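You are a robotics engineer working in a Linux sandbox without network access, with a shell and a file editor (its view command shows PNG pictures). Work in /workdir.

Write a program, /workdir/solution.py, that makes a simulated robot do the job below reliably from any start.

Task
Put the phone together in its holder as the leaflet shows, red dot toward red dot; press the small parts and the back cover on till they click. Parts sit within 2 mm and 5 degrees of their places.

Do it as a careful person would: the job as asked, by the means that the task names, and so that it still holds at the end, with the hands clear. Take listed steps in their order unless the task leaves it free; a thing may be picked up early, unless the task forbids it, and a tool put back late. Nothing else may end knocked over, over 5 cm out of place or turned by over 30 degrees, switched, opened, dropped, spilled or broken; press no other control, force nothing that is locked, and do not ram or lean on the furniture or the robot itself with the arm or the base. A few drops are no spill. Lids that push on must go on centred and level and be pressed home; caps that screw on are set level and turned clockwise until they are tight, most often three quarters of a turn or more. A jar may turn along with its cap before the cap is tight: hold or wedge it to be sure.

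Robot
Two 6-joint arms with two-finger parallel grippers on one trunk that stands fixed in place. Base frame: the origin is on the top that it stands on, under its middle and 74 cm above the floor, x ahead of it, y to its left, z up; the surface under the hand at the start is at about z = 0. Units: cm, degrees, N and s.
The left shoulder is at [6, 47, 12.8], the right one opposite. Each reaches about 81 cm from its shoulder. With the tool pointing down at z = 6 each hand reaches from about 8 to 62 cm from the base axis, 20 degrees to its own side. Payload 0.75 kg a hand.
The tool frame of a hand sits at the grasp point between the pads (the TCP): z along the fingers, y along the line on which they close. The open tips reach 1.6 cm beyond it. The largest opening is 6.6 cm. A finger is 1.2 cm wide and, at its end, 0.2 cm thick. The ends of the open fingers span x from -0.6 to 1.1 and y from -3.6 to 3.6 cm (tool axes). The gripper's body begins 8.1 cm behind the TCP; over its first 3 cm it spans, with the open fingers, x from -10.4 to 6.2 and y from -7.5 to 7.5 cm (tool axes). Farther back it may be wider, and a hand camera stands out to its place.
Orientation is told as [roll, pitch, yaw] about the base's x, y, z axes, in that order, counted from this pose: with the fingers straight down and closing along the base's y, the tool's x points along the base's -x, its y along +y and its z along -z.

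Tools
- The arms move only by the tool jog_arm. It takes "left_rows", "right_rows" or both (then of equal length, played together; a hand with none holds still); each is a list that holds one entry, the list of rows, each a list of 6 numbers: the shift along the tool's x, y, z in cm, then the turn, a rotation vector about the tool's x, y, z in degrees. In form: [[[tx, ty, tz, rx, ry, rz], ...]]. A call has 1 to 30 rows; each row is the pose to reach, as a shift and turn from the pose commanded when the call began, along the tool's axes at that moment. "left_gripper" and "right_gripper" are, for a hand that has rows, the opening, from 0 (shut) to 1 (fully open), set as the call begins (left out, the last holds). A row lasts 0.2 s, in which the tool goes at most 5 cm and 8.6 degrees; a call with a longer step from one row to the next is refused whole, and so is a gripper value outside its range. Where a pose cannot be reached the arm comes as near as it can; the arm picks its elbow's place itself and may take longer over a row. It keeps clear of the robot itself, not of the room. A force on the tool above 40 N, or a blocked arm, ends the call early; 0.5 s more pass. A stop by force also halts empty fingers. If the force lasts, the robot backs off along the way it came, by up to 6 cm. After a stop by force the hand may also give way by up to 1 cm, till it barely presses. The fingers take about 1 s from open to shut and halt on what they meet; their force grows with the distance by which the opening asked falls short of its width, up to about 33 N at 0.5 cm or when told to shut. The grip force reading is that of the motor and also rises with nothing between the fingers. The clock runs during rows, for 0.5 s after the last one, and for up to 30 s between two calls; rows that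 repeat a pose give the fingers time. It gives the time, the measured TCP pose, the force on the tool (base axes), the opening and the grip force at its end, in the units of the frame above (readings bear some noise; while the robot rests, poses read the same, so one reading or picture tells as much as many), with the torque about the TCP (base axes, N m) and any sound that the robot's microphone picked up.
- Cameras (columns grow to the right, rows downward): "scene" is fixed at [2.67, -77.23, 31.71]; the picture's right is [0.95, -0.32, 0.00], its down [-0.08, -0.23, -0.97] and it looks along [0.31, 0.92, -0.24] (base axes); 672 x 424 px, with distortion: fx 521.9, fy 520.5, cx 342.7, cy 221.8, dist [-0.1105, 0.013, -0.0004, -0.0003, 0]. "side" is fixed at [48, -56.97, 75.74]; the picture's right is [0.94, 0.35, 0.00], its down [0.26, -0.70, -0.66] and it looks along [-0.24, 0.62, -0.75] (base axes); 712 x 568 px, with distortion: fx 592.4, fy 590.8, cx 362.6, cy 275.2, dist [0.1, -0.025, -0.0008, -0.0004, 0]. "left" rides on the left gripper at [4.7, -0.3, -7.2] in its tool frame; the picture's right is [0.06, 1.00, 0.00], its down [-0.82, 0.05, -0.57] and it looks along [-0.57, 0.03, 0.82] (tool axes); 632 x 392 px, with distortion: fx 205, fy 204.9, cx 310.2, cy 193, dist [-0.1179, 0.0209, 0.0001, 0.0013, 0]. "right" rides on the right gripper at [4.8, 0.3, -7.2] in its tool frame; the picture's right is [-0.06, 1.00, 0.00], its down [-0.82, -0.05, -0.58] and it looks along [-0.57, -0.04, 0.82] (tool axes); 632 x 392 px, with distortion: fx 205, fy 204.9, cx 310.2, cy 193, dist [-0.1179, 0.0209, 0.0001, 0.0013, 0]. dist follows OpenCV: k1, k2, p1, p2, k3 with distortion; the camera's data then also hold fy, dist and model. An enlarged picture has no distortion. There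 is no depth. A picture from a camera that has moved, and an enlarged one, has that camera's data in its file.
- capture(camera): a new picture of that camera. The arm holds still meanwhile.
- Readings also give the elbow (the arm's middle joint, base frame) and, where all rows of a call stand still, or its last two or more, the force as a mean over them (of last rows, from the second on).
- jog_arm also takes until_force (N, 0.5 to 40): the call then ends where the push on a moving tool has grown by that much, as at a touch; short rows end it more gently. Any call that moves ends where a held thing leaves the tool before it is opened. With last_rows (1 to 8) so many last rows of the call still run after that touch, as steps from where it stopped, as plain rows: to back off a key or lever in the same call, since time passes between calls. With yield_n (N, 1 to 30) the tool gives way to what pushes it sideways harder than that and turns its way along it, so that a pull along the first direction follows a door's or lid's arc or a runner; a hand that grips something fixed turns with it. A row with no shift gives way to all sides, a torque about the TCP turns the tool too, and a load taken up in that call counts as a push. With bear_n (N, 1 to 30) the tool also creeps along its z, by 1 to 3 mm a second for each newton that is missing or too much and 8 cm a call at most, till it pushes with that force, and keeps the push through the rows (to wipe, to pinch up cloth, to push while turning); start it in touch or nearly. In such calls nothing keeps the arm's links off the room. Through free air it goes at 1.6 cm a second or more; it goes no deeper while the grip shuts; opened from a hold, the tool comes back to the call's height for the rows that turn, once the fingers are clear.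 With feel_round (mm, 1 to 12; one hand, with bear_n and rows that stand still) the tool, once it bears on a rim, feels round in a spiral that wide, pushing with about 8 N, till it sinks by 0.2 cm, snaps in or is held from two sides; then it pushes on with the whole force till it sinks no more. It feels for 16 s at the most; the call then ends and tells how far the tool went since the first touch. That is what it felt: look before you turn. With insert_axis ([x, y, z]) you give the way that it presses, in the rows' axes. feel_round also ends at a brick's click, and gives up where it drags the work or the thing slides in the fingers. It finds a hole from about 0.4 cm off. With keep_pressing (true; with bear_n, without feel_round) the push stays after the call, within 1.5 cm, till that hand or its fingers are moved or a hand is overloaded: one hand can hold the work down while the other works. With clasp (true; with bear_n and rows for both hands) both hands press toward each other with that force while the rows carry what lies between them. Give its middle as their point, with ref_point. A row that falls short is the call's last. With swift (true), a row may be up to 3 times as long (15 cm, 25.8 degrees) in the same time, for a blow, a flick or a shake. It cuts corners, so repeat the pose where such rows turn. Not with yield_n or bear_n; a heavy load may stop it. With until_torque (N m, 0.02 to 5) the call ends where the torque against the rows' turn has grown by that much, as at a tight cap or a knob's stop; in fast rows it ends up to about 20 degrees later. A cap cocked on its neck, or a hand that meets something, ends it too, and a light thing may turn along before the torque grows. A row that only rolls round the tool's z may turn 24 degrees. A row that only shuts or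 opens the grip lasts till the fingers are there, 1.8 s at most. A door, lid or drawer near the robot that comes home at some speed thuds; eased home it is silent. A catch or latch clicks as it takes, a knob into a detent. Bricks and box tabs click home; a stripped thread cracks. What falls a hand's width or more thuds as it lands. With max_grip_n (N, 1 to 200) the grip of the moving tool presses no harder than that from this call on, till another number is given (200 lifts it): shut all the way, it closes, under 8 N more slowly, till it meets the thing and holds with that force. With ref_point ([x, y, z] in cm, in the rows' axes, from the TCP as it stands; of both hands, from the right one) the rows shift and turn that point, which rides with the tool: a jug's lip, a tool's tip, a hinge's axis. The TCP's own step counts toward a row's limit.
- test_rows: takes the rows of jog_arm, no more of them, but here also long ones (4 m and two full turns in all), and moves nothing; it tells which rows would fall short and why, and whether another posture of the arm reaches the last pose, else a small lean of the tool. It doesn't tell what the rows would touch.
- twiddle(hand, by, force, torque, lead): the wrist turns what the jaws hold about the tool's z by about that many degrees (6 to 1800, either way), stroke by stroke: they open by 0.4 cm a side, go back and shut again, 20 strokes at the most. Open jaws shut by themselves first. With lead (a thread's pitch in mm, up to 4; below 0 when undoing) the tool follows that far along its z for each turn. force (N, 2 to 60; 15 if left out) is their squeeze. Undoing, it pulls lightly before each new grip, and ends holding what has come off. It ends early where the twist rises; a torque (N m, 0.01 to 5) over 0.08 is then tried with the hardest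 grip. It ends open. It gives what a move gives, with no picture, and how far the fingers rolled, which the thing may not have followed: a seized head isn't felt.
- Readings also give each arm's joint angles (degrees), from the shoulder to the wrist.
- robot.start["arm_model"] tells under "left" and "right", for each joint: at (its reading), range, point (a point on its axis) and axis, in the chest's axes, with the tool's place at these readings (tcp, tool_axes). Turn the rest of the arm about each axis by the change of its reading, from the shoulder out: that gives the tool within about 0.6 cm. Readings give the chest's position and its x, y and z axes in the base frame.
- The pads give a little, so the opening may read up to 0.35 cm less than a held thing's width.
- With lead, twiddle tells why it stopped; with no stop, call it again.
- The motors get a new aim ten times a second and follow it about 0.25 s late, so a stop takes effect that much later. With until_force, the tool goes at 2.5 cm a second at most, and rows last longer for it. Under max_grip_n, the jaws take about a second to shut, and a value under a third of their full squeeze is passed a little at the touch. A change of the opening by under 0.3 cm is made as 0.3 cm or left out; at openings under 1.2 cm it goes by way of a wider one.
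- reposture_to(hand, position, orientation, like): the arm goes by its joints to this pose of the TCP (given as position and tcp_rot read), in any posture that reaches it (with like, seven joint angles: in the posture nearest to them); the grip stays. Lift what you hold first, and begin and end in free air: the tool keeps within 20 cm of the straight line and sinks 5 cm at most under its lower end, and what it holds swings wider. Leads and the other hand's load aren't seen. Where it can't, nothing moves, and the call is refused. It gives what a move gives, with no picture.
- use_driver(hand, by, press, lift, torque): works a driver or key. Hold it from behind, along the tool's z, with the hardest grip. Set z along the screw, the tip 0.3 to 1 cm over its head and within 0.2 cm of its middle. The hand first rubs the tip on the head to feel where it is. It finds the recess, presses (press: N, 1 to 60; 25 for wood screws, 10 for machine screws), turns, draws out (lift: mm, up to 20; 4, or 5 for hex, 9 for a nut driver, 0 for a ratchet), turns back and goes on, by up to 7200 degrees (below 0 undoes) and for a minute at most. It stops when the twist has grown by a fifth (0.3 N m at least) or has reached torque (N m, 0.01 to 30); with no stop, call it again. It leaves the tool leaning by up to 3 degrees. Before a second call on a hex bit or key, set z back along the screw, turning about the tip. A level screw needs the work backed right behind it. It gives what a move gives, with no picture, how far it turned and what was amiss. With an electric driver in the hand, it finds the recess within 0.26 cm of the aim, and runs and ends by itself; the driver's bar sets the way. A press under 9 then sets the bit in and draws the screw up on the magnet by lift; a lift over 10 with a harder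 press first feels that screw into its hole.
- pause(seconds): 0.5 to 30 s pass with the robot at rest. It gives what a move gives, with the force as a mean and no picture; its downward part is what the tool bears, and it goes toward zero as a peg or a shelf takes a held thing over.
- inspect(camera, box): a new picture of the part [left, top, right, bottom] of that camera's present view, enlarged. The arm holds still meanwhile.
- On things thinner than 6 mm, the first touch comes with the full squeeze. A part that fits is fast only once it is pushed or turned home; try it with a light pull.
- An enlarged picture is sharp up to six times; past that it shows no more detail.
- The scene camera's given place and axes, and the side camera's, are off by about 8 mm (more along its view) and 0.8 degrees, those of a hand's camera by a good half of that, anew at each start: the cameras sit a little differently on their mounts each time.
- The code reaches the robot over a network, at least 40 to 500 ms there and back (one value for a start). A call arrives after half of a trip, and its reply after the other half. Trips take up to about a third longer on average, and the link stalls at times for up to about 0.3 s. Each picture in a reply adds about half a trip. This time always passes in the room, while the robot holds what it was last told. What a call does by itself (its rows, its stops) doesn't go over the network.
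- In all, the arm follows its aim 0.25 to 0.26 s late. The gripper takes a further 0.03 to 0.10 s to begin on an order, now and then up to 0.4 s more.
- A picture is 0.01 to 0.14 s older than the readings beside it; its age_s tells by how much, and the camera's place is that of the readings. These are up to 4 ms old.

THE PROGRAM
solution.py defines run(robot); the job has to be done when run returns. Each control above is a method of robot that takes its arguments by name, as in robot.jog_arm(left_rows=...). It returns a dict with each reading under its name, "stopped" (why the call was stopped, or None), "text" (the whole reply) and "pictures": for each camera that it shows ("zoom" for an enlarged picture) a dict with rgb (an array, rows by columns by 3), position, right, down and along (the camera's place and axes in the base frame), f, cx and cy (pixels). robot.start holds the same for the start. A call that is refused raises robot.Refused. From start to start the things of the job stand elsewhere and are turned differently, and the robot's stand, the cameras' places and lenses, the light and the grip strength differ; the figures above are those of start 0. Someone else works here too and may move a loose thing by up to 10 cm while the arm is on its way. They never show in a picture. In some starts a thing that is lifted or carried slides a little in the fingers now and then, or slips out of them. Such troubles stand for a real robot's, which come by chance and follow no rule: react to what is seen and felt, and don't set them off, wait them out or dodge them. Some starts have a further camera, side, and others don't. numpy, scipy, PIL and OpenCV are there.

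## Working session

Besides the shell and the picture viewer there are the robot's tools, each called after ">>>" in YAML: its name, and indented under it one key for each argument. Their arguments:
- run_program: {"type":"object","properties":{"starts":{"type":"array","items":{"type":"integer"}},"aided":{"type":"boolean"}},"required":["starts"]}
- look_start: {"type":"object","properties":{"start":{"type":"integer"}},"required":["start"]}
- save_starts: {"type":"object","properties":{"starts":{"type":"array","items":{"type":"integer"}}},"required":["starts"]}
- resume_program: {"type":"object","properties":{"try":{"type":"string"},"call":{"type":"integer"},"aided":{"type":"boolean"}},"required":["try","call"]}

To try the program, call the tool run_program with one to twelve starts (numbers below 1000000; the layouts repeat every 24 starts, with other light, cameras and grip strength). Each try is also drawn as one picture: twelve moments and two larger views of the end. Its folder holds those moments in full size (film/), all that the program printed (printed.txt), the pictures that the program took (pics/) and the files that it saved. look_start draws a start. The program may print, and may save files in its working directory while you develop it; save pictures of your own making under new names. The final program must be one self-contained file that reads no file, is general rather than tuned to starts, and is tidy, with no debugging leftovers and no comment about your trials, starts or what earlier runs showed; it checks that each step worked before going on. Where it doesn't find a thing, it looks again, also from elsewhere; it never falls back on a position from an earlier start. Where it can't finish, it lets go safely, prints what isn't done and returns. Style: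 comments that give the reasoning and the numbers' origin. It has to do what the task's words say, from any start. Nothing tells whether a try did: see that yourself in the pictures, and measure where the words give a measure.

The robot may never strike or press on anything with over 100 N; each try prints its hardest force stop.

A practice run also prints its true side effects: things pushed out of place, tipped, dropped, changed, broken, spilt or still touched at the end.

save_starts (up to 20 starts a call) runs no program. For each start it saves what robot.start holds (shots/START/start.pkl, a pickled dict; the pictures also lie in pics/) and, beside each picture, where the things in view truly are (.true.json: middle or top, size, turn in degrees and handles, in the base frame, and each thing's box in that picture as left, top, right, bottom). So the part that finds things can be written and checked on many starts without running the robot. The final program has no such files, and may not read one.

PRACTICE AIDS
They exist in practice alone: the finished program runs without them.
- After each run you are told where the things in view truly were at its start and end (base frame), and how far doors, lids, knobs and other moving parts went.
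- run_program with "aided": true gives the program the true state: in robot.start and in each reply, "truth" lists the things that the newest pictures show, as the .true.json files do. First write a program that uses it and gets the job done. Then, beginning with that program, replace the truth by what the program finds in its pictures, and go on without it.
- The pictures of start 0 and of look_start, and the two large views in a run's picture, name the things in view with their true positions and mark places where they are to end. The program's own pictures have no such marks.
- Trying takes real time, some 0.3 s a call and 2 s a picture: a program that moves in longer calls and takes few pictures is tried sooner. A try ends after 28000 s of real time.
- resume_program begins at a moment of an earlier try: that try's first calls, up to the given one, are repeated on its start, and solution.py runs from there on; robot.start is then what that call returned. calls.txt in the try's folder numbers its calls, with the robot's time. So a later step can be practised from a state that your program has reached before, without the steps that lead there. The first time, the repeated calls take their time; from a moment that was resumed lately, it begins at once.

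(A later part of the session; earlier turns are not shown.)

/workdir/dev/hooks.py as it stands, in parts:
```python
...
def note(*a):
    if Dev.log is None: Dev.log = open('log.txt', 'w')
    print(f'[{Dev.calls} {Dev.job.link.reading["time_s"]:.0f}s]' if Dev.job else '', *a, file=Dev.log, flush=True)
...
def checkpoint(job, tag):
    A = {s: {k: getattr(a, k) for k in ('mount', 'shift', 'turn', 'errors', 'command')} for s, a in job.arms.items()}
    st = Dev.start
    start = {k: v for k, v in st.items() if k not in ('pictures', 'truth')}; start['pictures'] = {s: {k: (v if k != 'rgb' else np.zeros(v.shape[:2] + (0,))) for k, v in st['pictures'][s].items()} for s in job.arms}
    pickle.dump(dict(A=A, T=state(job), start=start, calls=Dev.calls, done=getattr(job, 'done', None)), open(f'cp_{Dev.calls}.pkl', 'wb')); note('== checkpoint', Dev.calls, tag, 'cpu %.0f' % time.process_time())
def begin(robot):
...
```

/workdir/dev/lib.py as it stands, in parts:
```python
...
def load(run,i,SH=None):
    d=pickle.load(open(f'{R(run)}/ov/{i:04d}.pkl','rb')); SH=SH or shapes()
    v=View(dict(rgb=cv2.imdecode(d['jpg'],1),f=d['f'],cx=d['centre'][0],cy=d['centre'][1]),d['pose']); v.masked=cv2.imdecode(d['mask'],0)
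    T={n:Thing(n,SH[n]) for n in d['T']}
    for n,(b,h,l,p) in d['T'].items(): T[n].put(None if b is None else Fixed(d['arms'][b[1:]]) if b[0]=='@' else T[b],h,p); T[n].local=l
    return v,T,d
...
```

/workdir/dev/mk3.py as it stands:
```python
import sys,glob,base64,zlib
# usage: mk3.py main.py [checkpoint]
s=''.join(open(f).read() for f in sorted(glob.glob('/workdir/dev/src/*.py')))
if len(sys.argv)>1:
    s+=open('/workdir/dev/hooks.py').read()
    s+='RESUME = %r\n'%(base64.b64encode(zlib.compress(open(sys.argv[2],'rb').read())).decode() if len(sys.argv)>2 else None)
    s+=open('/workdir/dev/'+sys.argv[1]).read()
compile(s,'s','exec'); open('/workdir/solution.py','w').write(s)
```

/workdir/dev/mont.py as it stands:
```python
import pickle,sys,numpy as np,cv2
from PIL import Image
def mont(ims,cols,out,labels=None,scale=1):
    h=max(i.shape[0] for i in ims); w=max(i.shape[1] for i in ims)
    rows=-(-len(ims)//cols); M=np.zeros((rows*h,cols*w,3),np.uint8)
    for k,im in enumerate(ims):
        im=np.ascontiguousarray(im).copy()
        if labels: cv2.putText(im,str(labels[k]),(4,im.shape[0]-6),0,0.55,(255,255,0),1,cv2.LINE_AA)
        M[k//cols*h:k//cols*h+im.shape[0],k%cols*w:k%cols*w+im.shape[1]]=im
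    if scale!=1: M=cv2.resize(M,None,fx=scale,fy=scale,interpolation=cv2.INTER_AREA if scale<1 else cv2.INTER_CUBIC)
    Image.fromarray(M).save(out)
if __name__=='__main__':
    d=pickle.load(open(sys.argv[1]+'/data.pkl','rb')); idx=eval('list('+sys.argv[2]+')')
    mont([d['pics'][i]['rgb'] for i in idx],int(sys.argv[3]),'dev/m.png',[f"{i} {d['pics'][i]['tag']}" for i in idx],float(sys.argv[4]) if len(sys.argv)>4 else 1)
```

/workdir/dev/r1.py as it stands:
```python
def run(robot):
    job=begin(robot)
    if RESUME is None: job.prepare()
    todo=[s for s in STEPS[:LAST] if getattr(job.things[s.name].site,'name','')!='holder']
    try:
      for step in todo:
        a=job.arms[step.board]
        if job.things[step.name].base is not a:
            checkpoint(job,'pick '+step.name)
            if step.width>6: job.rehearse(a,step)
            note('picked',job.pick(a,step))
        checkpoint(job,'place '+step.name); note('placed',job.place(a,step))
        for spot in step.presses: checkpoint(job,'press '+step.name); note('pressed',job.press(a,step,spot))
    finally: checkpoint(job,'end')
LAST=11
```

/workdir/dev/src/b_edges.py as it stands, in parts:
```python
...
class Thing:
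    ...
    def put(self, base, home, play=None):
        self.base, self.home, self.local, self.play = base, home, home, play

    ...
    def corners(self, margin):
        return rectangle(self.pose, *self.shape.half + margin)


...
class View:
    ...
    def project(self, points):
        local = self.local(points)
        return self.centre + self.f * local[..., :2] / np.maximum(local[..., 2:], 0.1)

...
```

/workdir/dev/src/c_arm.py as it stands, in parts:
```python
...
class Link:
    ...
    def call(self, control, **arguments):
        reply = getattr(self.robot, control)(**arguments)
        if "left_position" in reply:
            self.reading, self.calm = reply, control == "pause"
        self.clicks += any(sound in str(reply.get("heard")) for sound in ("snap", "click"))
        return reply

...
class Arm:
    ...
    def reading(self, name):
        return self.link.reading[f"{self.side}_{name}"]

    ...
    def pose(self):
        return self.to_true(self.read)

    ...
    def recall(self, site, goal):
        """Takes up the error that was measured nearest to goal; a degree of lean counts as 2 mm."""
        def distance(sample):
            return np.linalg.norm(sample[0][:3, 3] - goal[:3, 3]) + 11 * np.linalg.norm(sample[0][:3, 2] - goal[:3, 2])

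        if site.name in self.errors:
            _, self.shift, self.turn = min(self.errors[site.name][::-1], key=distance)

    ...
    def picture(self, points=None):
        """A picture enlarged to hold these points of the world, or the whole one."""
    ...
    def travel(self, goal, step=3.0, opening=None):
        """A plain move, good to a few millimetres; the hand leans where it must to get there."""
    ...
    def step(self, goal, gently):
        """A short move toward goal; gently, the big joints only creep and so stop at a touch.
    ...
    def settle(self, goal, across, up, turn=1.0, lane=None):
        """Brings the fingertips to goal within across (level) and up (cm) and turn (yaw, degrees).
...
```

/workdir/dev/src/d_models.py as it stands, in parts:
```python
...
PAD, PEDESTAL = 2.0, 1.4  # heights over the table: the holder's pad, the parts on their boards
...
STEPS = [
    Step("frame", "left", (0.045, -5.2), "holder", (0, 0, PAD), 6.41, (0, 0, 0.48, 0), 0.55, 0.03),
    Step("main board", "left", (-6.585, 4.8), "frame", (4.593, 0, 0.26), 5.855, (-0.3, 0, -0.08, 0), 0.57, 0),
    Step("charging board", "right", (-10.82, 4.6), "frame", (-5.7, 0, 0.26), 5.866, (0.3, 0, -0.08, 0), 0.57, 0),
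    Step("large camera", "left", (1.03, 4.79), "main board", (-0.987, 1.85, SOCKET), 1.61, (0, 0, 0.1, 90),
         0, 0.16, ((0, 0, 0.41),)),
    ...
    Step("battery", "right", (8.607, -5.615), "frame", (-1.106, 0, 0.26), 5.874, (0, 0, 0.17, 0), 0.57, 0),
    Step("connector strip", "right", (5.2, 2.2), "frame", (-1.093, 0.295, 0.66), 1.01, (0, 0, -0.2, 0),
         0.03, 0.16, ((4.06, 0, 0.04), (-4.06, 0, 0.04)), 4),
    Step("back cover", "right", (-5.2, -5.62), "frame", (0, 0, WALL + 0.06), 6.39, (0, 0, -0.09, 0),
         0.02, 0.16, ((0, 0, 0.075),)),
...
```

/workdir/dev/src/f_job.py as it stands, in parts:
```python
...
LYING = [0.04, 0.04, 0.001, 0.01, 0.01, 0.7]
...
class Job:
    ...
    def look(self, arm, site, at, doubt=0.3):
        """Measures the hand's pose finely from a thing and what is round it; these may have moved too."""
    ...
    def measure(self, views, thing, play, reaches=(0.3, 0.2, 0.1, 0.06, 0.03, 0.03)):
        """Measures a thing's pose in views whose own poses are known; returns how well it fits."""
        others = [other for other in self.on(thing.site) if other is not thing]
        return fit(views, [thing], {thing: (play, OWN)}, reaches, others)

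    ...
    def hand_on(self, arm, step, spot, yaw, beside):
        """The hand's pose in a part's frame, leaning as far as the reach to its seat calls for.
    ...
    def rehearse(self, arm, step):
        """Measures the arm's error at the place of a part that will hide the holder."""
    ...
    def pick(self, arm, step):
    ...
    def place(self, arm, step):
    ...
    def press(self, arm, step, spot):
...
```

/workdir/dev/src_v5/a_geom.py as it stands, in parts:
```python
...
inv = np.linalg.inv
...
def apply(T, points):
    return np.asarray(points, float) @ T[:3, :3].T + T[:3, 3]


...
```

View /workdir/dev/m.png

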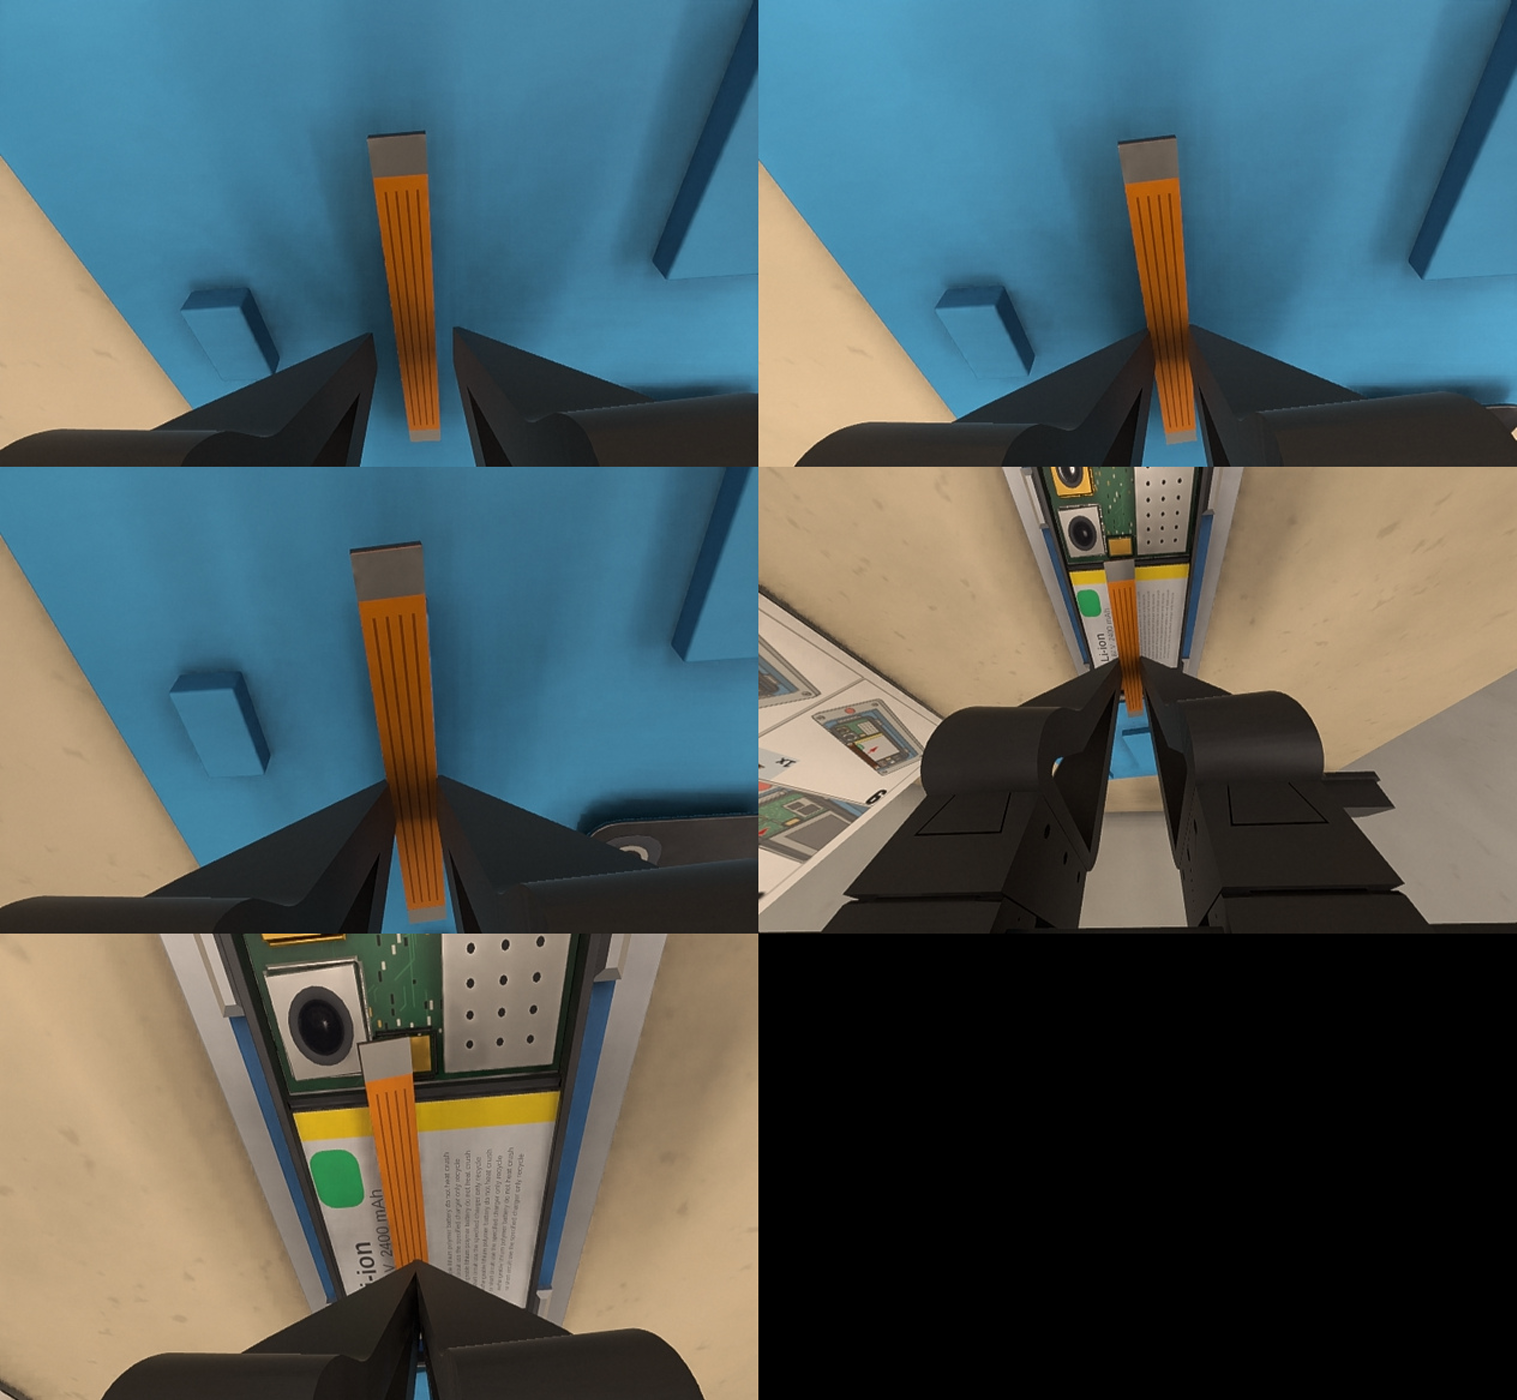

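```bash
cd /workdir/dev; cat > r2.py <<'E'
def run(robot):
    job=begin(robot); arm=job.arms['right']; step=STEPS[9]; part=job.things[step.name]; site=job.things['right']
    part.put(site,pose(*step.slot,PEDESTAL),LYING)
    grip=job.hand_on(arm,step,SPOT,0,0.15)
    arm.recall(site,part.pose@grip)
    arm.step(arm.pose,True)
    if SPOT[0]:
        arm.travel(pose(z=0.8)@arm.pose,0.5); arm.travel(pose(z=0.8)@part.pose@grip,0.5); arm.settle(pose(z=0.3)@part.pose@grip,0.1,0.1)
    job.look(arm,site,part,0.1)
    arm.settle(part.pose@grip,0.06,0.035,lane=0.1)
    for o,k in GRIPS: arm.grip(o,**k); job.link.call('pause',seconds=1); note('   then',arm.reading('opening'),arm.reading('gripper_force'))
    part.play=[0.15,0.15,0.01,0.5,0.5,2]
    job.look(arm,site,part,0.08)
    part.put(arm,inv(arm.pose)@part.pose)
    arm.travel(pose(z=2.5)@arm.pose,0.7); top=arm.pose
    try:
      for i in range(8):
        job.measure([arm.picture(part.corners(0.5))],part,[0.1,0.04,0.05,5,3,1]); note('   then',arm.reading('opening'),arm.reading('gripper_force'))
        arm.travel(pose(y=6,z=2)@top); arm.travel(top,1.5)
        for j in range(5): arm.step(top,False)
    except Trouble as e: note('TROUBLE',e)
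    arm.picture(part.corners(0.5))
SPOT=(0,0,-0.2); GRIPS=[(0.92,dict(max_grip_n=200))]
E
python3 mk3.py r2.py ../runs/059_start0/cp_946.pkl
```

```text
(no output)
```

>>> resume_program:
  try: "059_start0"
  call: 940

```text
start 0: the program ran to its end; ended at 1668 s after 84 calls; force stops 0; side effects: none; picture: runs/060_start0/film.png
truly, at the start (base frame, cm): phone frame middle [28.1, 29.3, 1.8], turned -79.0 degrees; main board middle [36.6, 37.7, 1.5], turned -79.0 degrees; charging board middle [33.8, -10.2, 1.6], turned -84.0 degrees; phone battery middle [25.6, -30.5, 1.6], turned -84.0 degrees; large camera middle [38.1, 30.3, 1.6], turned -79.0 degrees; small camera middle [39.1, 24.8, 1.6], turned -79.0 degrees; loudspeaker middle [32.0, -15.8, 1.6], turned -84.0 degrees; vibration motor middle [36.8, -15.3, 1.6], turned -84.0 degrees; board shield middle [37.8, -25.9, 1.4], turned -84.0 degrees; connector strip middle [33.0, -26.3, 1.3], turned -84.0 degrees; back cover middle [24.2, -16.8, 1.5], turned -84.0 degrees; blue parts board middle [30.3, -21.4, 0.7], turned -84.0 degrees; blue parts board middle [33.2, 30.4, 0.7], turned -79.0 degrees; leaflet middle [62.0, 4.0, 13.3], turned -87.0 degrees
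truly, at the end (base frame, cm): phone frame middle [28.9, 8.5, 2.4], turned -90.0 degrees; main board middle [28.9, 3.8, 2.4], turned -90.0 degrees; charging board middle [28.9, 14.1, 2.4], turned -90.0 degrees; phone battery middle [28.9, 9.5, 2.5], turned -90.0 degrees; large camera middle [30.8, 4.8, 2.6], turned -88.0 degrees; small camera middle [30.8, 2.9, 2.6], turned -90.0 degrees; loudspeaker middle [27.5, 14.1, 2.5], turned -90.0 degrees; vibration motor middle [30.5, 14.0, 2.5], turned -90.0 degrees; board shield middle [27.3, 4.2, 2.5], turned -90.0 degrees; connector strip middle [32.8, -20.7, 1.9], turned -84.0 degrees; back cover middle [24.1, -16.8, 1.5], turned -85.0 degrees; blue parts board middle [30.2, -21.5, 0.7], turned -85.0 degrees; blue parts board middle [33.2, 30.4, 0.7], turned -79.0 degrees; leaflet middle [62.0, 4.0, 13.3], turned -87.0 degrees
```

```bash
cd /workdir; cat runs/060_start0/log.txt | grep -v trace | cut -c1-200; cat runs/060_start0/printed.txt
```

```text
[949 1577s]   look right right 0 share 1.00 shift [ 0.09 -0.16 -0.2 ] turn [-1.23 -0.65  1.19] z 1.35 | conn 1.00 [ 0 -1 -2]
[952 1580s]   settle True 3 calls [0.06 0.04] {'lane': 0.1} z 1.32 miss [ 0.04 -0.01  0.  ] [0.2 0.2 0.2] F [-1.2, 0.6, 0.3]
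[953 1582s]   grip (0.92,) {'max_grip_n': 200} 0.91 1.8
[954 1583s]    then 0.91 1.9
[955 1583s]   look right right 1 share 0.81 shift [ 0.08 -0.18 -0.19] turn [-1.24 -0.65  1.19] z 1.35 | conn 0.79 [-8  3 -5]
[958 1587s]   measure connector strip in hand 2 share 0.80 off [-0.02  0.   -0.02  2.53  0.81  0.08] local [-0.24 -0.03 -0.02]
[958 1587s]    then 0.91 1.8
[967 1597s]   measure connector strip in hand 3 share 0.82 off [-0.03  0.   -0.02  3.78  1.07  0.15] local [-0.23 -0.03 -0.03]
[967 1597s]    then 0.91 1.8
[976 1607s]   measure connector strip in hand 4 share 0.79 off [-0.02 -0.   -0.02  3.27  1.16  0.23] local [-0.24 -0.02 -0.03]
[976 1607s]    then 0.91 1.9
[985 1617s]   measure connector strip in hand 5 share 0.79 off [-0.02  0.   -0.02  1.8   1.06  0.28] local [-0.24 -0.02 -0.03]
[985 1617s]    then 0.91 2.7
[994 1627s]   measure connector strip in hand 6 share 0.07 off [-0.05  0.    0.   -0.24 -1.27 -0.02] local [-0.21 -0.02 -0.04]
[994 1627s]    then 0.87 0.1
[1003 1637s]   measure connector strip in hand 7 share 0.10 off [-0.03  0.    0.   -0.06 -0.71 -0.05] local [-0.23 -0.02 -0.04]
[1003 1637s]    then 0.87 0.1
[1012 1647s]   measure connector strip in hand 8 share 0.08 off [-0.04  0.    0.   -0.16 -0.11 -0.03] local [-0.22 -0.02 -0.05]
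[1012 1647s]    then 0.87 0.0
[1021 1658s]   measure connector strip in hand 9 share 0.12 off [-0.23 -0.    0.03 -1.45  1.   -0.16] local [-0.03 -0.02 -0.08]
[1021 1658s]    then 0.87 0.1
```

```bash
cd /workdir/dev; sed -i 's/^SPOT=.*/SPOT=(0,0,-0.5); GRIPS=[(0,dict(max_grip_n=15))]/' r2.py; python3 mk3.py r2.py ../runs/059_start0/cp_946.pkl
```

```text
(no output)
```

>>> resume_program:
  try: "059_start0"
  call: 940

```text
start 0: the program ran to its end; ended at 1677 s after 87 calls; force stops 0; side effects: sp flex is still touched; picture: runs/061_start0/film.png
truly, at the start (base frame, cm): phone frame middle [28.1, 29.3, 1.8], turned -79.0 degrees; main board middle [36.6, 37.7, 1.5], turned -79.0 degrees; charging board middle [33.8, -10.2, 1.6], turned -84.0 degrees; phone battery middle [25.6, -30.5, 1.6], turned -84.0 degrees; large camera middle [38.1, 30.3, 1.6], turned -79.0 degrees; small camera middle [39.1, 24.8, 1.6], turned -79.0 degrees; loudspeaker middle [32.0, -15.8, 1.6], turned -84.0 degrees; vibration motor middle [36.8, -15.3, 1.6], turned -84.0 degrees; board shield middle [37.8, -25.9, 1.4], turned -84.0 degrees; connector strip middle [33.0, -26.3, 1.3], turned -84.0 degrees; back cover middle [24.2, -16.8, 1.5], turned -84.0 degrees; blue parts board middle [30.3, -21.4, 0.7], turned -84.0 degrees; blue parts board middle [33.2, 30.4, 0.7], turned -79.0 degrees; leaflet middle [62.0, 4.0, 13.3], turned -87.0 degrees
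truly, at the end (base frame, cm): phone frame middle [28.9, 8.5, 2.4], turned -90.0 degrees; main board middle [28.9, 3.8, 2.4], turned -90.0 degrees; charging board middle [28.9, 14.1, 2.4], turned -90.0 degrees; phone battery middle [28.9, 9.5, 2.5], turned -90.0 degrees; large camera middle [30.8, 4.8, 2.6], turned -88.0 degrees; small camera middle [30.8, 2.9, 2.6], turned -90.0 degrees; loudspeaker middle [27.5, 14.1, 2.5], turned -90.0 degrees; vibration motor middle [30.5, 14.0, 2.5], turned -90.0 degrees; board shield middle [27.3, 4.2, 2.5], turned -90.0 degrees; connector strip middle [32.9, -26.5, 3.6], turned -84.0 degrees; back cover middle [24.1, -16.8, 1.5], turned -85.0 degrees; blue parts board middle [30.2, -21.5, 0.7], turned -85.0 degrees; blue parts board middle [33.2, 30.4, 0.7], turned -79.0 degrees; leaflet middle [62.0, 4.0, 13.3], turned -87.0 degrees
```

```bash
cd /workdir; cat runs/061_start0/log.txt | grep -v trace | cut -c1-200; cat runs/061_start0/printed.txt; cd dev; sed -i 's/^SPOT=.*/SPOT=(-4.0,0,-0.2); GRIPS=[(0,dict(max_grip_n=8))]/' r2.py; python3 mk3.py r2.py ../runs/059_start0/cp_946.pkl
```

```text
[949 1577s]   look right right 0 share 1.00 shift [ 0.1  -0.16 -0.2 ] turn [-1.23 -0.65  1.19] z 1.35 | conn 1.00 [ 0 -1 -2]
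[955 1588s]   settle True 6 calls [0.06 0.04] {'lane': 0.1} z 1.02 miss [ 0.02 -0.01  0.03] [0.4 0.3 0.4] F [0.4, 1.3, 0.5]
[956 1590s]   grip (0,) {'max_grip_n': 15} 0.91 17.7
[957 1592s]    then 0.91 18.6
[958 1592s]   look right right 1 share 1.00 shift [ 0.1  -0.16 -0.21] turn [-1.24 -0.65  1.19] z 1.04 | conn 1.00 [ 0  1 -1]
[961 1596s]   measure connector strip in hand 2 share 1.00 off [-0.   -0.   -0.    3.72  0.08  0.03] local [-0.27 -0.04 -0.36]
[961 1596s]    then 0.91 18.1
[970 1606s]   measure connector strip in hand 3 share 1.00 off [-0.   -0.   -0.    3.7   0.09  0.09] local [-0.27 -0.04 -0.36]
[970 1606s]    then 0.91 18.4
[979 1616s]   measure connector strip in hand 4 share 1.00 off [-0.    0.   -0.    3.65  0.08  0.13] local [-0.27 -0.04 -0.36]
[979 1616s]    then 0.91 17.8
[988 1626s]   measure connector strip in hand 5 share 1.00 off [ 0.    0.   -0.    3.71  0.09  0.15] local [-0.28 -0.04 -0.36]
[988 1626s]    then 0.91 17.9
[997 1636s]   measure connector strip in hand 6 share 1.00 off [ 0.    0.   -0.    3.86  0.06  0.15] local [-0.28 -0.04 -0.36]
[997 1636s]    then 0.91 17.4
[1006 1647s]   measure connector strip in hand 7 share 1.00 off [ 0.    0.   -0.    3.87  0.07  0.16] local [-0.28 -0.04 -0.36]
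[1006 1647s]    then 0.91 18.2
[1015 1657s]   measure connector strip in hand 8 share 1.00 off [ 0.01  0.   -0.    3.68  0.06  0.17] local [-0.28 -0.04 -0.36]
[1015 1657s]    then 0.91 17.7
[1024 1667s]   measure connector strip in hand 9 share 1.00 off [ 0.    0.   -0.    3.75  0.09  0.17] local [-0.28 -0.04 -0.36]
[1024 1667s]    then 0.91 18.1
```

>>> resume_program:
  try: "059_start0"
  call: 940

```text
start 0: the program ran to its end; ended at 1699 s after 95 calls; force stops 0; side effects: sp flex is still touched; picture: runs/062_start0/film.png
truly, at the start (base frame, cm): phone frame middle [28.1, 29.3, 1.8], turned -79.0 degrees; main board middle [36.6, 37.7, 1.5], turned -79.0 degrees; charging board middle [33.8, -10.2, 1.6], turned -84.0 degrees; phone battery middle [25.6, -30.5, 1.6], turned -84.0 degrees; large camera middle [38.1, 30.3, 1.6], turned -79.0 degrees; small camera middle [39.1, 24.8, 1.6], turned -79.0 degrees; loudspeaker middle [32.0, -15.8, 1.6], turned -84.0 degrees; vibration motor middle [36.8, -15.3, 1.6], turned -84.0 degrees; board shield middle [37.8, -25.9, 1.4], turned -84.0 degrees; connector strip middle [33.0, -26.3, 1.3], turned -84.0 degrees; back cover middle [24.2, -16.8, 1.5], turned -84.0 degrees; blue parts board middle [30.3, -21.4, 0.7], turned -84.0 degrees; blue parts board middle [33.2, 30.4, 0.7], turned -79.0 degrees; leaflet middle [62.0, 4.0, 13.3], turned -87.0 degrees
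truly, at the end (base frame, cm): phone frame middle [28.9, 8.5, 2.4], turned -90.0 degrees; main board middle [28.9, 3.8, 2.4], turned -90.0 degrees; charging board middle [28.9, 14.1, 2.4], turned -90.0 degrees; phone battery middle [28.9, 9.5, 2.5], turned -90.0 degrees; large camera middle [30.8, 4.8, 2.6], turned -88.0 degrees; small camera middle [30.8, 2.9, 2.6], turned -90.0 degrees; loudspeaker middle [27.5, 14.1, 2.5], turned -90.0 degrees; vibration motor middle [30.5, 14.0, 2.5], turned -90.0 degrees; board shield middle [27.3, 4.2, 2.5], turned -90.0 degrees; connector strip middle [33.0, -26.4, 3.8], turned -85.0 degrees; back cover middle [24.2, -16.8, 1.5], turned -84.0 degrees; blue parts board middle [30.3, -21.4, 0.7], turned -84.0 degrees; blue parts board middle [33.2, 30.4, 0.7], turned -79.0 degrees; leaflet middle [62.0, 4.0, 13.3], turned -87.0 degrees
```

```bash
cd /workdir; cat runs/062_start0/log.txt | grep -v trace | cut -c1-200; cat runs/062_start0/printed.txt
```

```text
[950 1581s]   settle True 1 calls [0.1 0.1] {} z 1.70 miss [0.08 0.02 0.09] [-0.1  0.2  0.1] F [0.0, 1.3, 2.1]
[952 1582s]   look right right 0 share 1.00 shift [ 0.02 -0.16 -0.26] turn [-1.23 -0.64  1.23] z 1.66 | conn 1.00 [ 2 -1 -2]
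[963 1611s]   settle True 11 calls [0.06 0.04] {'lane': 0.1} z 1.40 miss [-0.   -0.03  0.01] [ 0.1  0.1 -0.1] F [-0.8, -0.1, 0.3]
[964 1613s]   grip (0,) {'max_grip_n': 8} 0.99 9.7
[965 1615s]    then 0.99 9.1
[966 1615s]   look right right 1 share 1.00 shift [ 0.03 -0.17 -0.26] turn [-1.22 -0.65  1.25] z 1.40 | conn 1.00 [  6  -5 -19]
[969 1618s]   measure connector strip in hand 2 share 1.00 off [-0.04  0.05  0.04  0.74 -1.    0.66] local [-4.34 -0.02  0.05]
[969 1618s]    then 0.99 9.4
[978 1628s]   measure connector strip in hand 3 share 1.00 off [-0.04  0.05  0.04  0.88 -1.02  0.73] local [-4.34 -0.02  0.05]
[978 1628s]    then 0.99 9.7
[987 1638s]   measure connector strip in hand 4 share 1.00 off [-0.04  0.06  0.04  0.86 -1.04  0.8 ] local [-4.34 -0.02  0.05]
[987 1638s]    then 0.99 9.9
[996 1648s]   measure connector strip in hand 5 share 1.00 off [-0.04  0.06  0.04  0.92 -1.05  0.85] local [-4.34 -0.02  0.05]
[996 1648s]    then 0.99 9.7
[1005 1658s]   measure connector strip in hand 6 share 1.00 off [-0.04  0.06  0.04  0.86 -1.08  0.91] local [-4.35 -0.02  0.05]
[1005 1658s]    then 0.99 9.1
[1014 1668s]   measure connector strip in hand 7 share 1.00 off [-0.04  0.07  0.04  0.94 -1.11  0.97] local [-4.34 -0.02  0.06]
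[1014 1668s]    then 0.99 9.3
[1023 1678s]   measure connector strip in hand 8 share 1.00 off [-0.04  0.07  0.04  0.93 -1.11  1.01] local [-4.35 -0.02  0.06]
[1023 1678s]    then 0.99 9.5
[1032 1688s]   measure connector strip in hand 9 share 1.00 off [-0.04  0.07  0.04  0.89 -1.15  1.06] local [-4.35 -0.02  0.06]
[1032 1688s]    then 0.99 9.3
```

```bash
cd /workdir/dev; python3 - <<'E'
from lib import *
from mont import mont
ims=[]
for r,i in (('060',1),('060',2),('060',5),('061',1),('061',2),('061',9),('058',6),('058',15),('059',6)):
    v,T,d=load(r,i); im=v.rgb.astype('u1')[20:380,230:430]; ims.append(im)
mont(ims,9,'m.png',None,1.1)
from PIL import Image
ims=[]
for r,i in (('060',1),('060',2),('060',5),('061',1),('061',2),('061',9),('058',6),('058',15),('059',6)):
    v,T,d=load(r,i); p=v.project(apply(T['connector strip'].pose,[4.06,0,0])).astype(int); q=v.project(apply(T['connector strip'].pose,[0.3,0,0])).astype(int)
    im=np.pad(v.rgb.astype('u1'),((60,60),(60,60),(0,0)))
    ims.append(np.vstack([im[p[1]+20:p[1]+100,p[0]+10:p[0]+110],im[q[1]+20:q[1]+100,q[0]+10:q[0]+110]]))
mont(ims,5,'m.png',None,3.2)
E
```

```text
(no output)
```

View /workdir/dev/m.png

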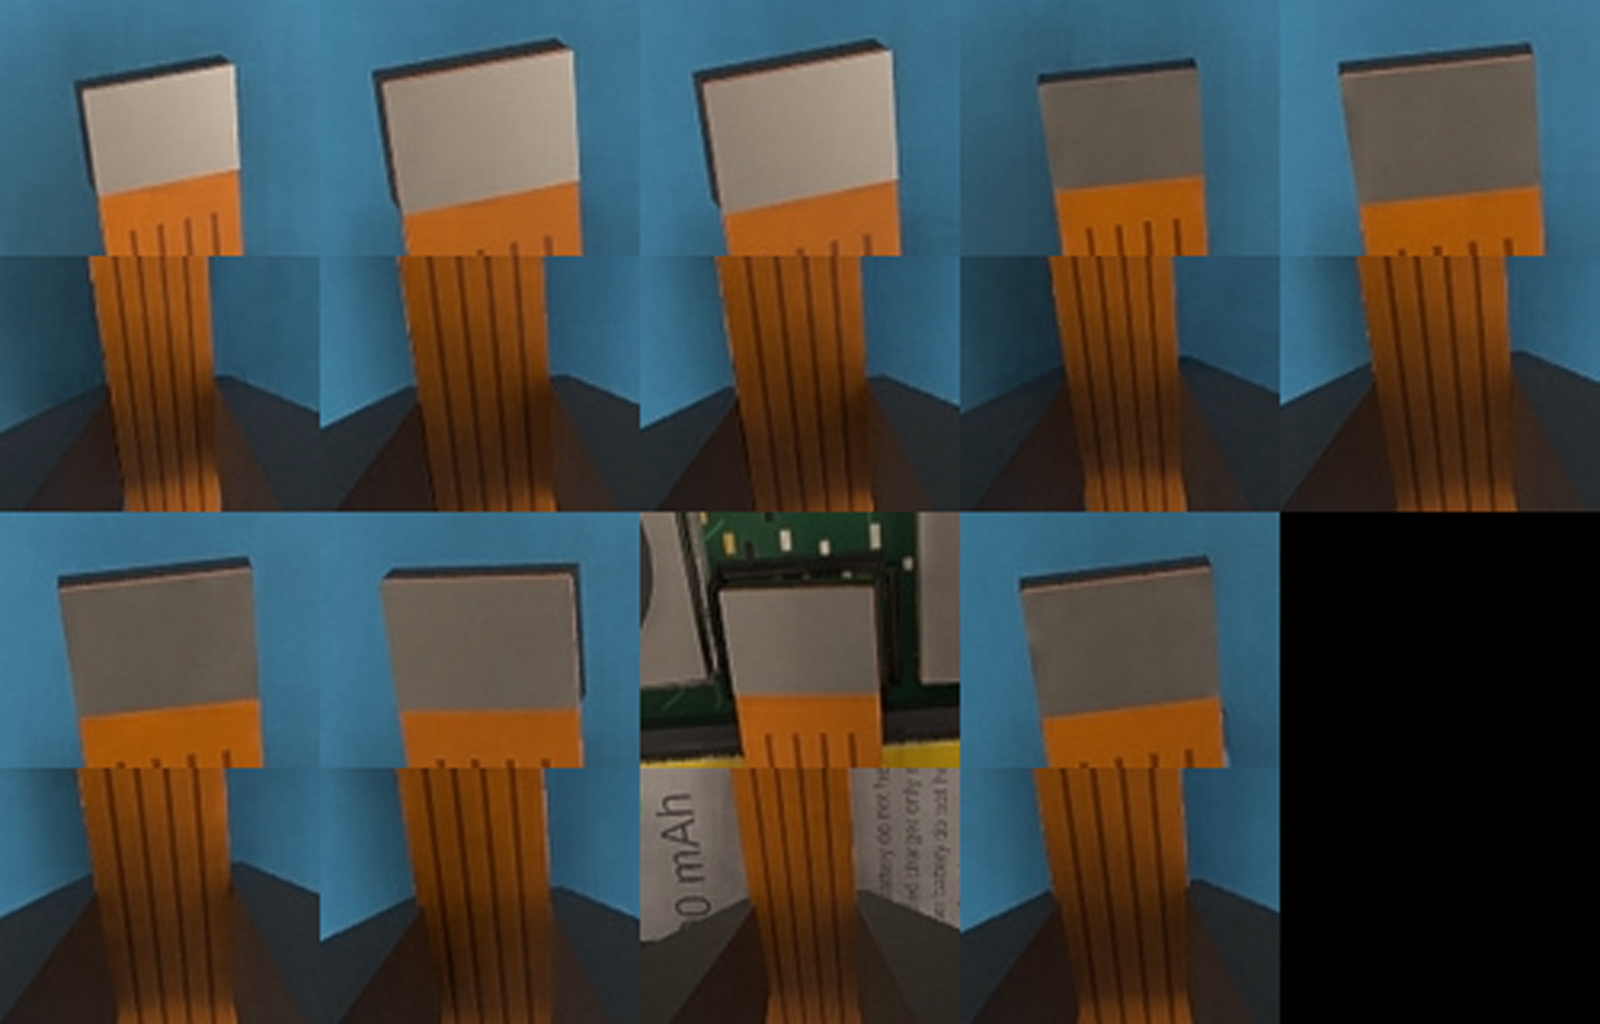

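```bash
cd /workdir/dev; sed -i 's/1.01, (0, 0, -0.2, 0),/1.01, (0, 0, -0.42, 0),/' src/d_models.py; python3 mk3.py r1.py ../runs/057_start0/cp_908.pkl
```

```text
(no output)
```

>>> resume_program:
  try: "057_start0"
  call: 908

```text
start 0: the program crashed; ended at 1854 s after 249 calls; force stops 0; side effects: none; picture: runs/063_start0/film.png
truly, at the start (base frame, cm): phone frame middle [28.1, 29.3, 1.8], turned -79.0 degrees; main board middle [36.6, 37.7, 1.5], turned -79.0 degrees; charging board middle [33.8, -10.2, 1.6], turned -84.0 degrees; phone battery middle [25.6, -30.5, 1.6], turned -84.0 degrees; large camera middle [38.1, 30.3, 1.6], turned -79.0 degrees; small camera middle [39.1, 24.8, 1.6], turned -79.0 degrees; loudspeaker middle [32.0, -15.8, 1.6], turned -84.0 degrees; vibration motor middle [36.8, -15.3, 1.6], turned -84.0 degrees; board shield middle [37.8, -25.9, 1.4], turned -84.0 degrees; connector strip middle [33.0, -26.3, 1.3], turned -84.0 degrees; back cover middle [24.2, -16.8, 1.5], turned -84.0 degrees; blue parts board middle [30.3, -21.4, 0.7], turned -84.0 degrees; blue parts board middle [33.2, 30.4, 0.7], turned -79.0 degrees; leaflet middle [62.0, 4.0, 13.3], turned -87.0 degrees
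truly, at the end (base frame, cm): phone frame middle [28.9, 8.5, 2.4], turned -90.0 degrees; main board middle [28.9, 3.8, 2.4], turned -90.0 degrees; charging board middle [28.9, 14.1, 2.4], turned -90.0 degrees; phone battery middle [28.9, 9.5, 2.5], turned -90.0 degrees; large camera middle [30.8, 4.8, 2.6], turned -88.0 degrees; small camera middle [30.8, 2.9, 2.6], turned -90.0 degrees; loudspeaker middle [27.5, 14.1, 2.5], turned -90.0 degrees; vibration motor middle [30.5, 14.1, 2.5], turned -90.0 degrees; board shield middle [27.3, 4.2, 2.5], turned -90.0 degrees; connector strip middle [29.2, 9.5, 2.7], turned -90.0 degrees; back cover middle [27.3, 0.9, 2.7], turned -89.0 degrees; blue parts board middle [33.2, 30.4, 0.7], turned -79.0 degrees; blue parts board middle [30.2, -21.5, 0.7], turned -85.0 degrees; leaflet middle [62.0, 4.0, 13.3], turned -87.0 degrees
Traceback (most recent call last):
  File "solution.py", line 1136, in run
    checkpoint(job,'place '+step.name); note('placed',job.place(a,step))
                                                      ~~~~~~~~~^^^^^^^^
  File "solution.py", line 976, in place
    self.approach(arm, holder, hand_for(0))
    ~~~~~~~~~~~~~^^^^^^^^^^^^^^^^^^^^^^^^^^
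  File "solution.py", line 911, in approach
    arm.travel(over, opening=opening)
    ~~~~~~~~~~^^^^^^^^^^^^^^^^^^^^^^^
  File "solution.py", line 572, in travel
    self.glide(self.chain.forward(self.lead(joints, change))[0], step, opening)
    ~~~~~~~~~~^^^^^^^^^^^^^^^^^^^^^^^^^^^^^^^^^^^^^^^^^^^^^^^^^^^^^^^^^^^^^^^^^
  File "solution.py", line 551, in glide
    raise Trouble(f"the {self.side} arm was stopped: {stopped}")
<run_path>.Trouble: the right arm was stopped: stopped in row 9 (right hand): the held thing left the tool; the commanded pose is now the measured one
```

```bash
cd /workdir; cat runs/063_start0/log.txt | grep -E "grip|REPLY|measure|push|check|pressed|locate" | cut -c1-250; cat runs/063_start0/printed.txt
```

```text
[908 1502s] == checkpoint 908 pick connector strip cpu 0
[913 1509s]   locate right right True 0 share 1.00 shift [ 0.11 -0.2  -0.21] turn [-1.24 -0.75  1.13]
[916 1513s]   measure connector strip in right 2 share 1.00 off [ 0.  -0.  -0.  -0.   0.  -0.1] local [5.2 2.2 1.4]
[941 1565s]   grip (0,) {'max_grip_n': 4} 0.91 5.4
[946 1570s]   measure connector strip in hand 6 share 0.85 off [-0.01 -0.    0.    0.03  0.2  -0.18] local [-0.33 -0.02 -0.35]
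[946 1570s] == checkpoint 946 place connector strip cpu 1
[951 1578s]   locate right holder True 7 share 0.92 shift [-0.02  0.32 -0.11] turn [-0.51 -1.16  2.85]
[954 1581s]   measure connector strip in hand 8 share 0.84 off [ 0.    0.   -0.    0.03  0.29 -0.26] local [-0.34 -0.02 -0.35]
[958 1585s]   measure connector strip in hand 10 share 0.84 off [ 0.01  0.   -0.    0.04  0.25 -0.33] local [-0.34 -0.02 -0.35]
[964 1596s]   measure connector strip in hand 12 share 0.87 off [-0.01  0.    0.    0.02  0.95 -0.36] local [-0.32 -0.02 -0.36]
[1026 1658s]   measure connector strip in hand 14 share 0.83 off [ 0.01 -0.   -0.    0.03  0.36 -0.47] local [-0.34 -0.02 -0.35]
[1027 1658s]   measure connector strip in hand 16 share 0.85 off [ 0.01 -0.   -0.    0.03  0.18 -0.48] local [-0.34 -0.02 -0.35]
[1028 1660s]   grip (1.46,) {} 1.41 0.1
[1032 1666s]   grip (6.6,) {} 6.57 0.0
[1034 1667s]   measure connector strip in frame 20 share 1.00 off [ 0.   -0.03  0.01  0.07  0.59  0.13] local [-1.09  0.27  0.75]
[1034 1667s] == checkpoint 1034 press connector strip cpu 2
[1038 1671s]   locate right holder True 21 share 0.79 shift [ 0.17  0.33 -0.07] turn [-0.68 -1.25  2.9 ]
[1042 1679s]   grip (0,) {'max_grip_n': 15} 0.0 18.1
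[1066 1726s]      push False from [29.34  6.16  2.96] (-2 -2 -23|9) (-2 -4 -23|7) (-2 -3 -24|11) (-2 -3 -25|13) (-2 -3 -25|16) (-2 -2 -26|20) (-1 -3 -27|22) (-1 -3 -28|25) (-1 -4 -28|29) (-1 -2 -28|33) (-2 -3 -3|-1)
[1068 1730s]   grip (6.6,) {} 6.61 0.1
[1070 1732s]   measure connector strip in frame 24 share 0.98 off [-0.   -0.    0.01 -0.01  0.47 -0.37] local [-1.09  0.29  0.75]
[1070 1732s] pressed False
[1070 1732s] == checkpoint 1070 press connector strip cpu 2
[1075 1737s]   locate right holder True 25 share 0.82 shift [-0.25  0.34 -0.18] turn [-0.6  -1.39  3.  ]
[1079 1745s]   grip (0,) {'max_grip_n': 15} 0.0 17.0
[1098 1774s]      push False from [29.06 14.38  3.2 ] (-7 -13 -24|6) (-6 -12 -27|11) (-7 -12 -27|10) (-7 -12 -28|14) (-8 -12 -29|17) (-7 -9 -31|22) (-6 -8 -31|26) (-6 -6 -32|29) (-6 -6 -33|30) (-6 -7 -33|34) (-7 -14 -21|-0)
[1100 1778s]   grip (6.6,) {} 6.57 0.1
[1102 1779s]   measure connector strip in frame 28 share 1.00 off [-0.   -0.   -0.    0.02  0.54 -0.3 ] local [-1.1   0.29  0.74]
[1102 1779s] pressed False
[1102 1779s] == checkpoint 1102 pick back cover cpu 3
[1106 1783s]   locate right holder True 29 share 0.82 shift [ 0.03  0.34 -0.11] turn [-0.65 -1.18  3.09]
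[1114 1794s]   locate right right True 31 share 0.98 shift [ 0.32 -0.06 -0.15] turn [-0.83 -1.12  1.53]
[1117 1797s]   measure back cover in right 33 share 1.00 off [-0.    0.   -0.    0.   -0.   -0.01] local [-5.2  -5.62  1.4 ]
[1150 1844s]   grip (0,) {'max_grip_n': 15} 6.35 12.7
[1155 1848s]   measure back cover in hand 38 share 1.00 off [-0.   -0.    0.   -0.    0.7   0.02] local [-0.37 -0.01  0.01]
[1155 1848s] == checkpoint 1155 place back cover cpu 3
[1157 1854s]    REPLY jog_arm stopped in row 9 (right hand): the held thing left the tool; the commanded pose is now the measured one ['stopped in row 9 (right hand): the held thing left the tool; the commanded pose is now the measured one']
[1157 1854s] == checkpoint 1157 end cpu 3
Traceback (most recent call last):
  File "solution.py", line 1136, in run
    checkpoint(job,'place '+step.name); note('placed',job.place(a,step))
                                                      ~~~~~~~~~^^^^^^^^
  File "solution.py", line 976, in place
    self.approach(arm, holder, hand_for(0))
    ~~~~~~~~~~~~~^^^^^^^^^^^^^^^^^^^^^^^^^^
  File "solution.py", line 911, in approach
    arm.travel(over, opening=opening)
    ~~~~~~~~~~^^^^^^^^^^^^^^^^^^^^^^^
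  File "solution.py", line 572, in travel
    self.glide(self.chain.forward(self.lead(joints, change))[0], step, opening)
    ~~~~~~~~~~^^^^^^^^^^^^^^^^^^^^^^^^^^^^^^^^^^^^^^^^^^^^^^^^^^^^^^^^^^^^^^^^^
  File "solution.py", line 551, in glide
    raise Trouble(f"the {self.side} arm was stopped: {stopped}")
<run_path>.Trouble: the right arm was stopped: stopped in row 9 (right hand): the held thing left the tool; the commanded pose is now the measured one
```

```bash
cd /workdir/dev; sed -i 's/((4.06, 0, 0.04), (-4.06, 0, 0.04)), 4),/((0, 0, 0.025),)),/; s/6.39, (0, 0, -0.09, 0),/6.39, (0, 0, -0.22, 0),/' src/d_models.py; cat > r2.py <<'E'
def run(robot):
    job=begin(robot); a=job.arms['right']
    try:
        note('pressed',job.press(a,STEPS[9],STEPS[9].presses[0]))
        step=STEPS[10]
        checkpoint(job,'pick '+step.name); job.rehearse(a,step); note('picked',job.pick(a,step))
        checkpoint(job,'place '+step.name); note('placed',job.place(a,step))
        for spot in step.presses: checkpoint(job,'press '+step.name); note('pressed',job.press(a,step,spot))
    finally: checkpoint(job,'end')
E
python3 mk3.py r2.py ../runs/063_start0/cp_1034.pkl
```

```text
(no output)
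```

>>> resume_program:
  try: "063_start0"
  call: 1034

```text
start 0: the program crashed; ended at 1816 s after 84 calls; force stops 0; side effects: none; picture: runs/064_start0/film.png
truly, at the start (base frame, cm): phone frame middle [28.1, 29.3, 1.8], turned -79.0 degrees; main board middle [36.6, 37.7, 1.5], turned -79.0 degrees; charging board middle [33.8, -10.2, 1.6], turned -84.0 degrees; phone battery middle [25.6, -30.5, 1.6], turned -84.0 degrees; large camera middle [38.1, 30.3, 1.6], turned -79.0 degrees; small camera middle [39.1, 24.8, 1.6], turned -79.0 degrees; loudspeaker middle [32.0, -15.8, 1.6], turned -84.0 degrees; vibration motor middle [36.8, -15.3, 1.6], turned -84.0 degrees; board shield middle [37.8, -25.9, 1.4], turned -84.0 degrees; connector strip middle [33.0, -26.3, 1.3], turned -84.0 degrees; back cover middle [24.2, -16.8, 1.5], turned -84.0 degrees; blue parts board middle [30.3, -21.4, 0.7], turned -84.0 degrees; blue parts board middle [33.2, 30.4, 0.7], turned -79.0 degrees; leaflet middle [62.0, 4.0, 13.3], turned -87.0 degrees
truly, at the end (base frame, cm): phone frame middle [28.9, 8.5, 2.4], turned -90.0 degrees; main board middle [28.9, 3.8, 2.4], turned -90.0 degrees; charging board middle [28.9, 14.1, 2.4], turned -90.0 degrees; phone battery middle [28.9, 9.5, 2.5], turned -90.0 degrees; large camera middle [30.7, 4.8, 2.6], turned -88.0 degrees; small camera middle [30.7, 2.9, 2.6], turned -90.0 degrees; loudspeaker middle [27.5, 14.1, 2.5], turned -90.0 degrees; vibration motor middle [30.5, 14.1, 2.5], turned -90.0 degrees; board shield middle [27.3, 4.2, 2.5], turned -90.0 degrees; connector strip middle [29.2, 9.5, 2.7], turned -90.0 degrees; back cover middle [24.0, -17.0, 1.5], turned -85.0 degrees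; blue parts board middle [30.2, -21.5, 0.7], turned -85.0 degrees; blue parts board middle [33.2, 30.4, 0.7], turned -79.0 degrees; leaflet middle [62.0, 4.0, 13.3], turned -87.0 degrees
Traceback (most recent call last):
  File "solution.py", line 1131, in run
    checkpoint(job,'place '+step.name); note('placed',job.place(a,step))
                                                      ~~~~~~~~~^^^^^^^^
  File "solution.py", line 976, in place
    self.approach(arm, holder, hand_for(0))
    ~~~~~~~~~~~~~^^^^^^^^^^^^^^^^^^^^^^^^^^
  File "solution.py", line 908, in approach
    self.rise(arm)
    ~~~~~~~~~^^^^^
  File "solution.py", line 897, in rise
    arm.travel(pose(z=TRANSIT - arm.pose[2, 3]) @ arm.pose, 1.5)
    ~~~~~~~~~~^^^^^^^^^^^^^^^^^^^^^^^^^^^^^^^^^^^^^^^^^^^^^^^^^^
  File "solution.py", line 572, in travel
    self.glide(self.chain.forward(self.lead(joints, change))[0], step, opening)
    ~~~~~~~~~~^^^^^^^^^^^^^^^^^^^^^^^^^^^^^^^^^^^^^^^^^^^^^^^^^^^^^^^^^^^^^^^^^
  File "solution.py", line 551, in glide
    raise Trouble(f"the {self.side} arm was stopped: {stopped}")
<run_path>.Trouble: the right arm was stopped: stopped in row 4 (right hand): the held thing left the tool; the commanded pose is now the measured one
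```

```bash
cd /workdir; cat runs/064_start0/log.txt | grep -E "grip|REPLY|measure|push|check|pressed|locate" | cut -c1-250; cat runs/064_start0/printed.txt
```

```text
[1038 1675s]   grip (0,) {'max_grip_n': 15} 0.0 18.1
[1063 1728s]      push False from [29.2  10.28  3.08] (-6 -11 -18|3) (-6 -12 -21|6) (-6 -11 -22|11) (-6 -10 -23|16) (-5 -10 -23|17) (-6 -10 -24|18) (-6 -10 -24|22) (-6 -10 -25|29) (-5 -9 -26|30) (-5 -9 -26|31) (-7 -8 -16|0)
[1065 1732s]   grip (6.6,) {} 6.61 0.1
[1067 1733s]   measure connector strip in frame 2 share 0.99 off [ 0.05 -0.01  0.01  0.09  0.61  0.07] local [-1.04  0.28  0.75]
[1067 1733s] pressed False
[1067 1733s] == checkpoint 1067 pick back cover cpu 1
[1072 1738s]   locate right holder True 3 share 0.82 shift [ 0.01  0.31 -0.1 ] turn [-0.55 -1.36  2.94]
[1080 1750s]   locate right right True 5 share 0.98 shift [ 0.33 -0.05 -0.15] turn [-0.82 -1.21  1.5 ]
[1083 1753s]   measure back cover in right 7 share 1.00 off [-0.    0.   -0.    0.   -0.   -0.02] local [-5.2  -5.62  1.4 ]
[1112 1810s]   grip (0,) {'max_grip_n': 15} 6.35 12.8
[1117 1814s]   measure back cover in hand 12 share 1.00 off [ 0.   -0.   -0.   -0.03  0.34 -0.  ] local [-0.28 -0.01 -0.12]
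[1117 1814s] == checkpoint 1117 place back cover cpu 1
[1118 1816s]    REPLY jog_arm stopped in row 4 (right hand): the held thing left the tool; the commanded pose is now the measured one ['stopped in row 4 (right hand): the held thing left the tool; the commanded pose is now the measured one']
[1118 1816s] == checkpoint 1118 end cpu 1
Traceback (most recent call last):
  File "solution.py", line 1131, in run
    checkpoint(job,'place '+step.name); note('placed',job.place(a,step))
                                                      ~~~~~~~~~^^^^^^^^
  File "solution.py", line 976, in place
    self.approach(arm, holder, hand_for(0))
    ~~~~~~~~~~~~~^^^^^^^^^^^^^^^^^^^^^^^^^^
  File "solution.py", line 908, in approach
    self.rise(arm)
    ~~~~~~~~~^^^^^
  File "solution.py", line 897, in rise
    arm.travel(pose(z=TRANSIT - arm.pose[2, 3]) @ arm.pose, 1.5)
    ~~~~~~~~~~^^^^^^^^^^^^^^^^^^^^^^^^^^^^^^^^^^^^^^^^^^^^^^^^^^
  File "solution.py", line 572, in travel
    self.glide(self.chain.forward(self.lead(joints, change))[0], step, opening)
    ~~~~~~~~~~^^^^^^^^^^^^^^^^^^^^^^^^^^^^^^^^^^^^^^^^^^^^^^^^^^^^^^^^^^^^^^^^^
  File "solution.py", line 551, in glide
    raise Trouble(f"the {self.side} arm was stopped: {stopped}")
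<run_path>.Trouble: the right arm was stopped: stopped in row 4 (right hand): the held thing left the tool; the commanded pose is now the measured one
```

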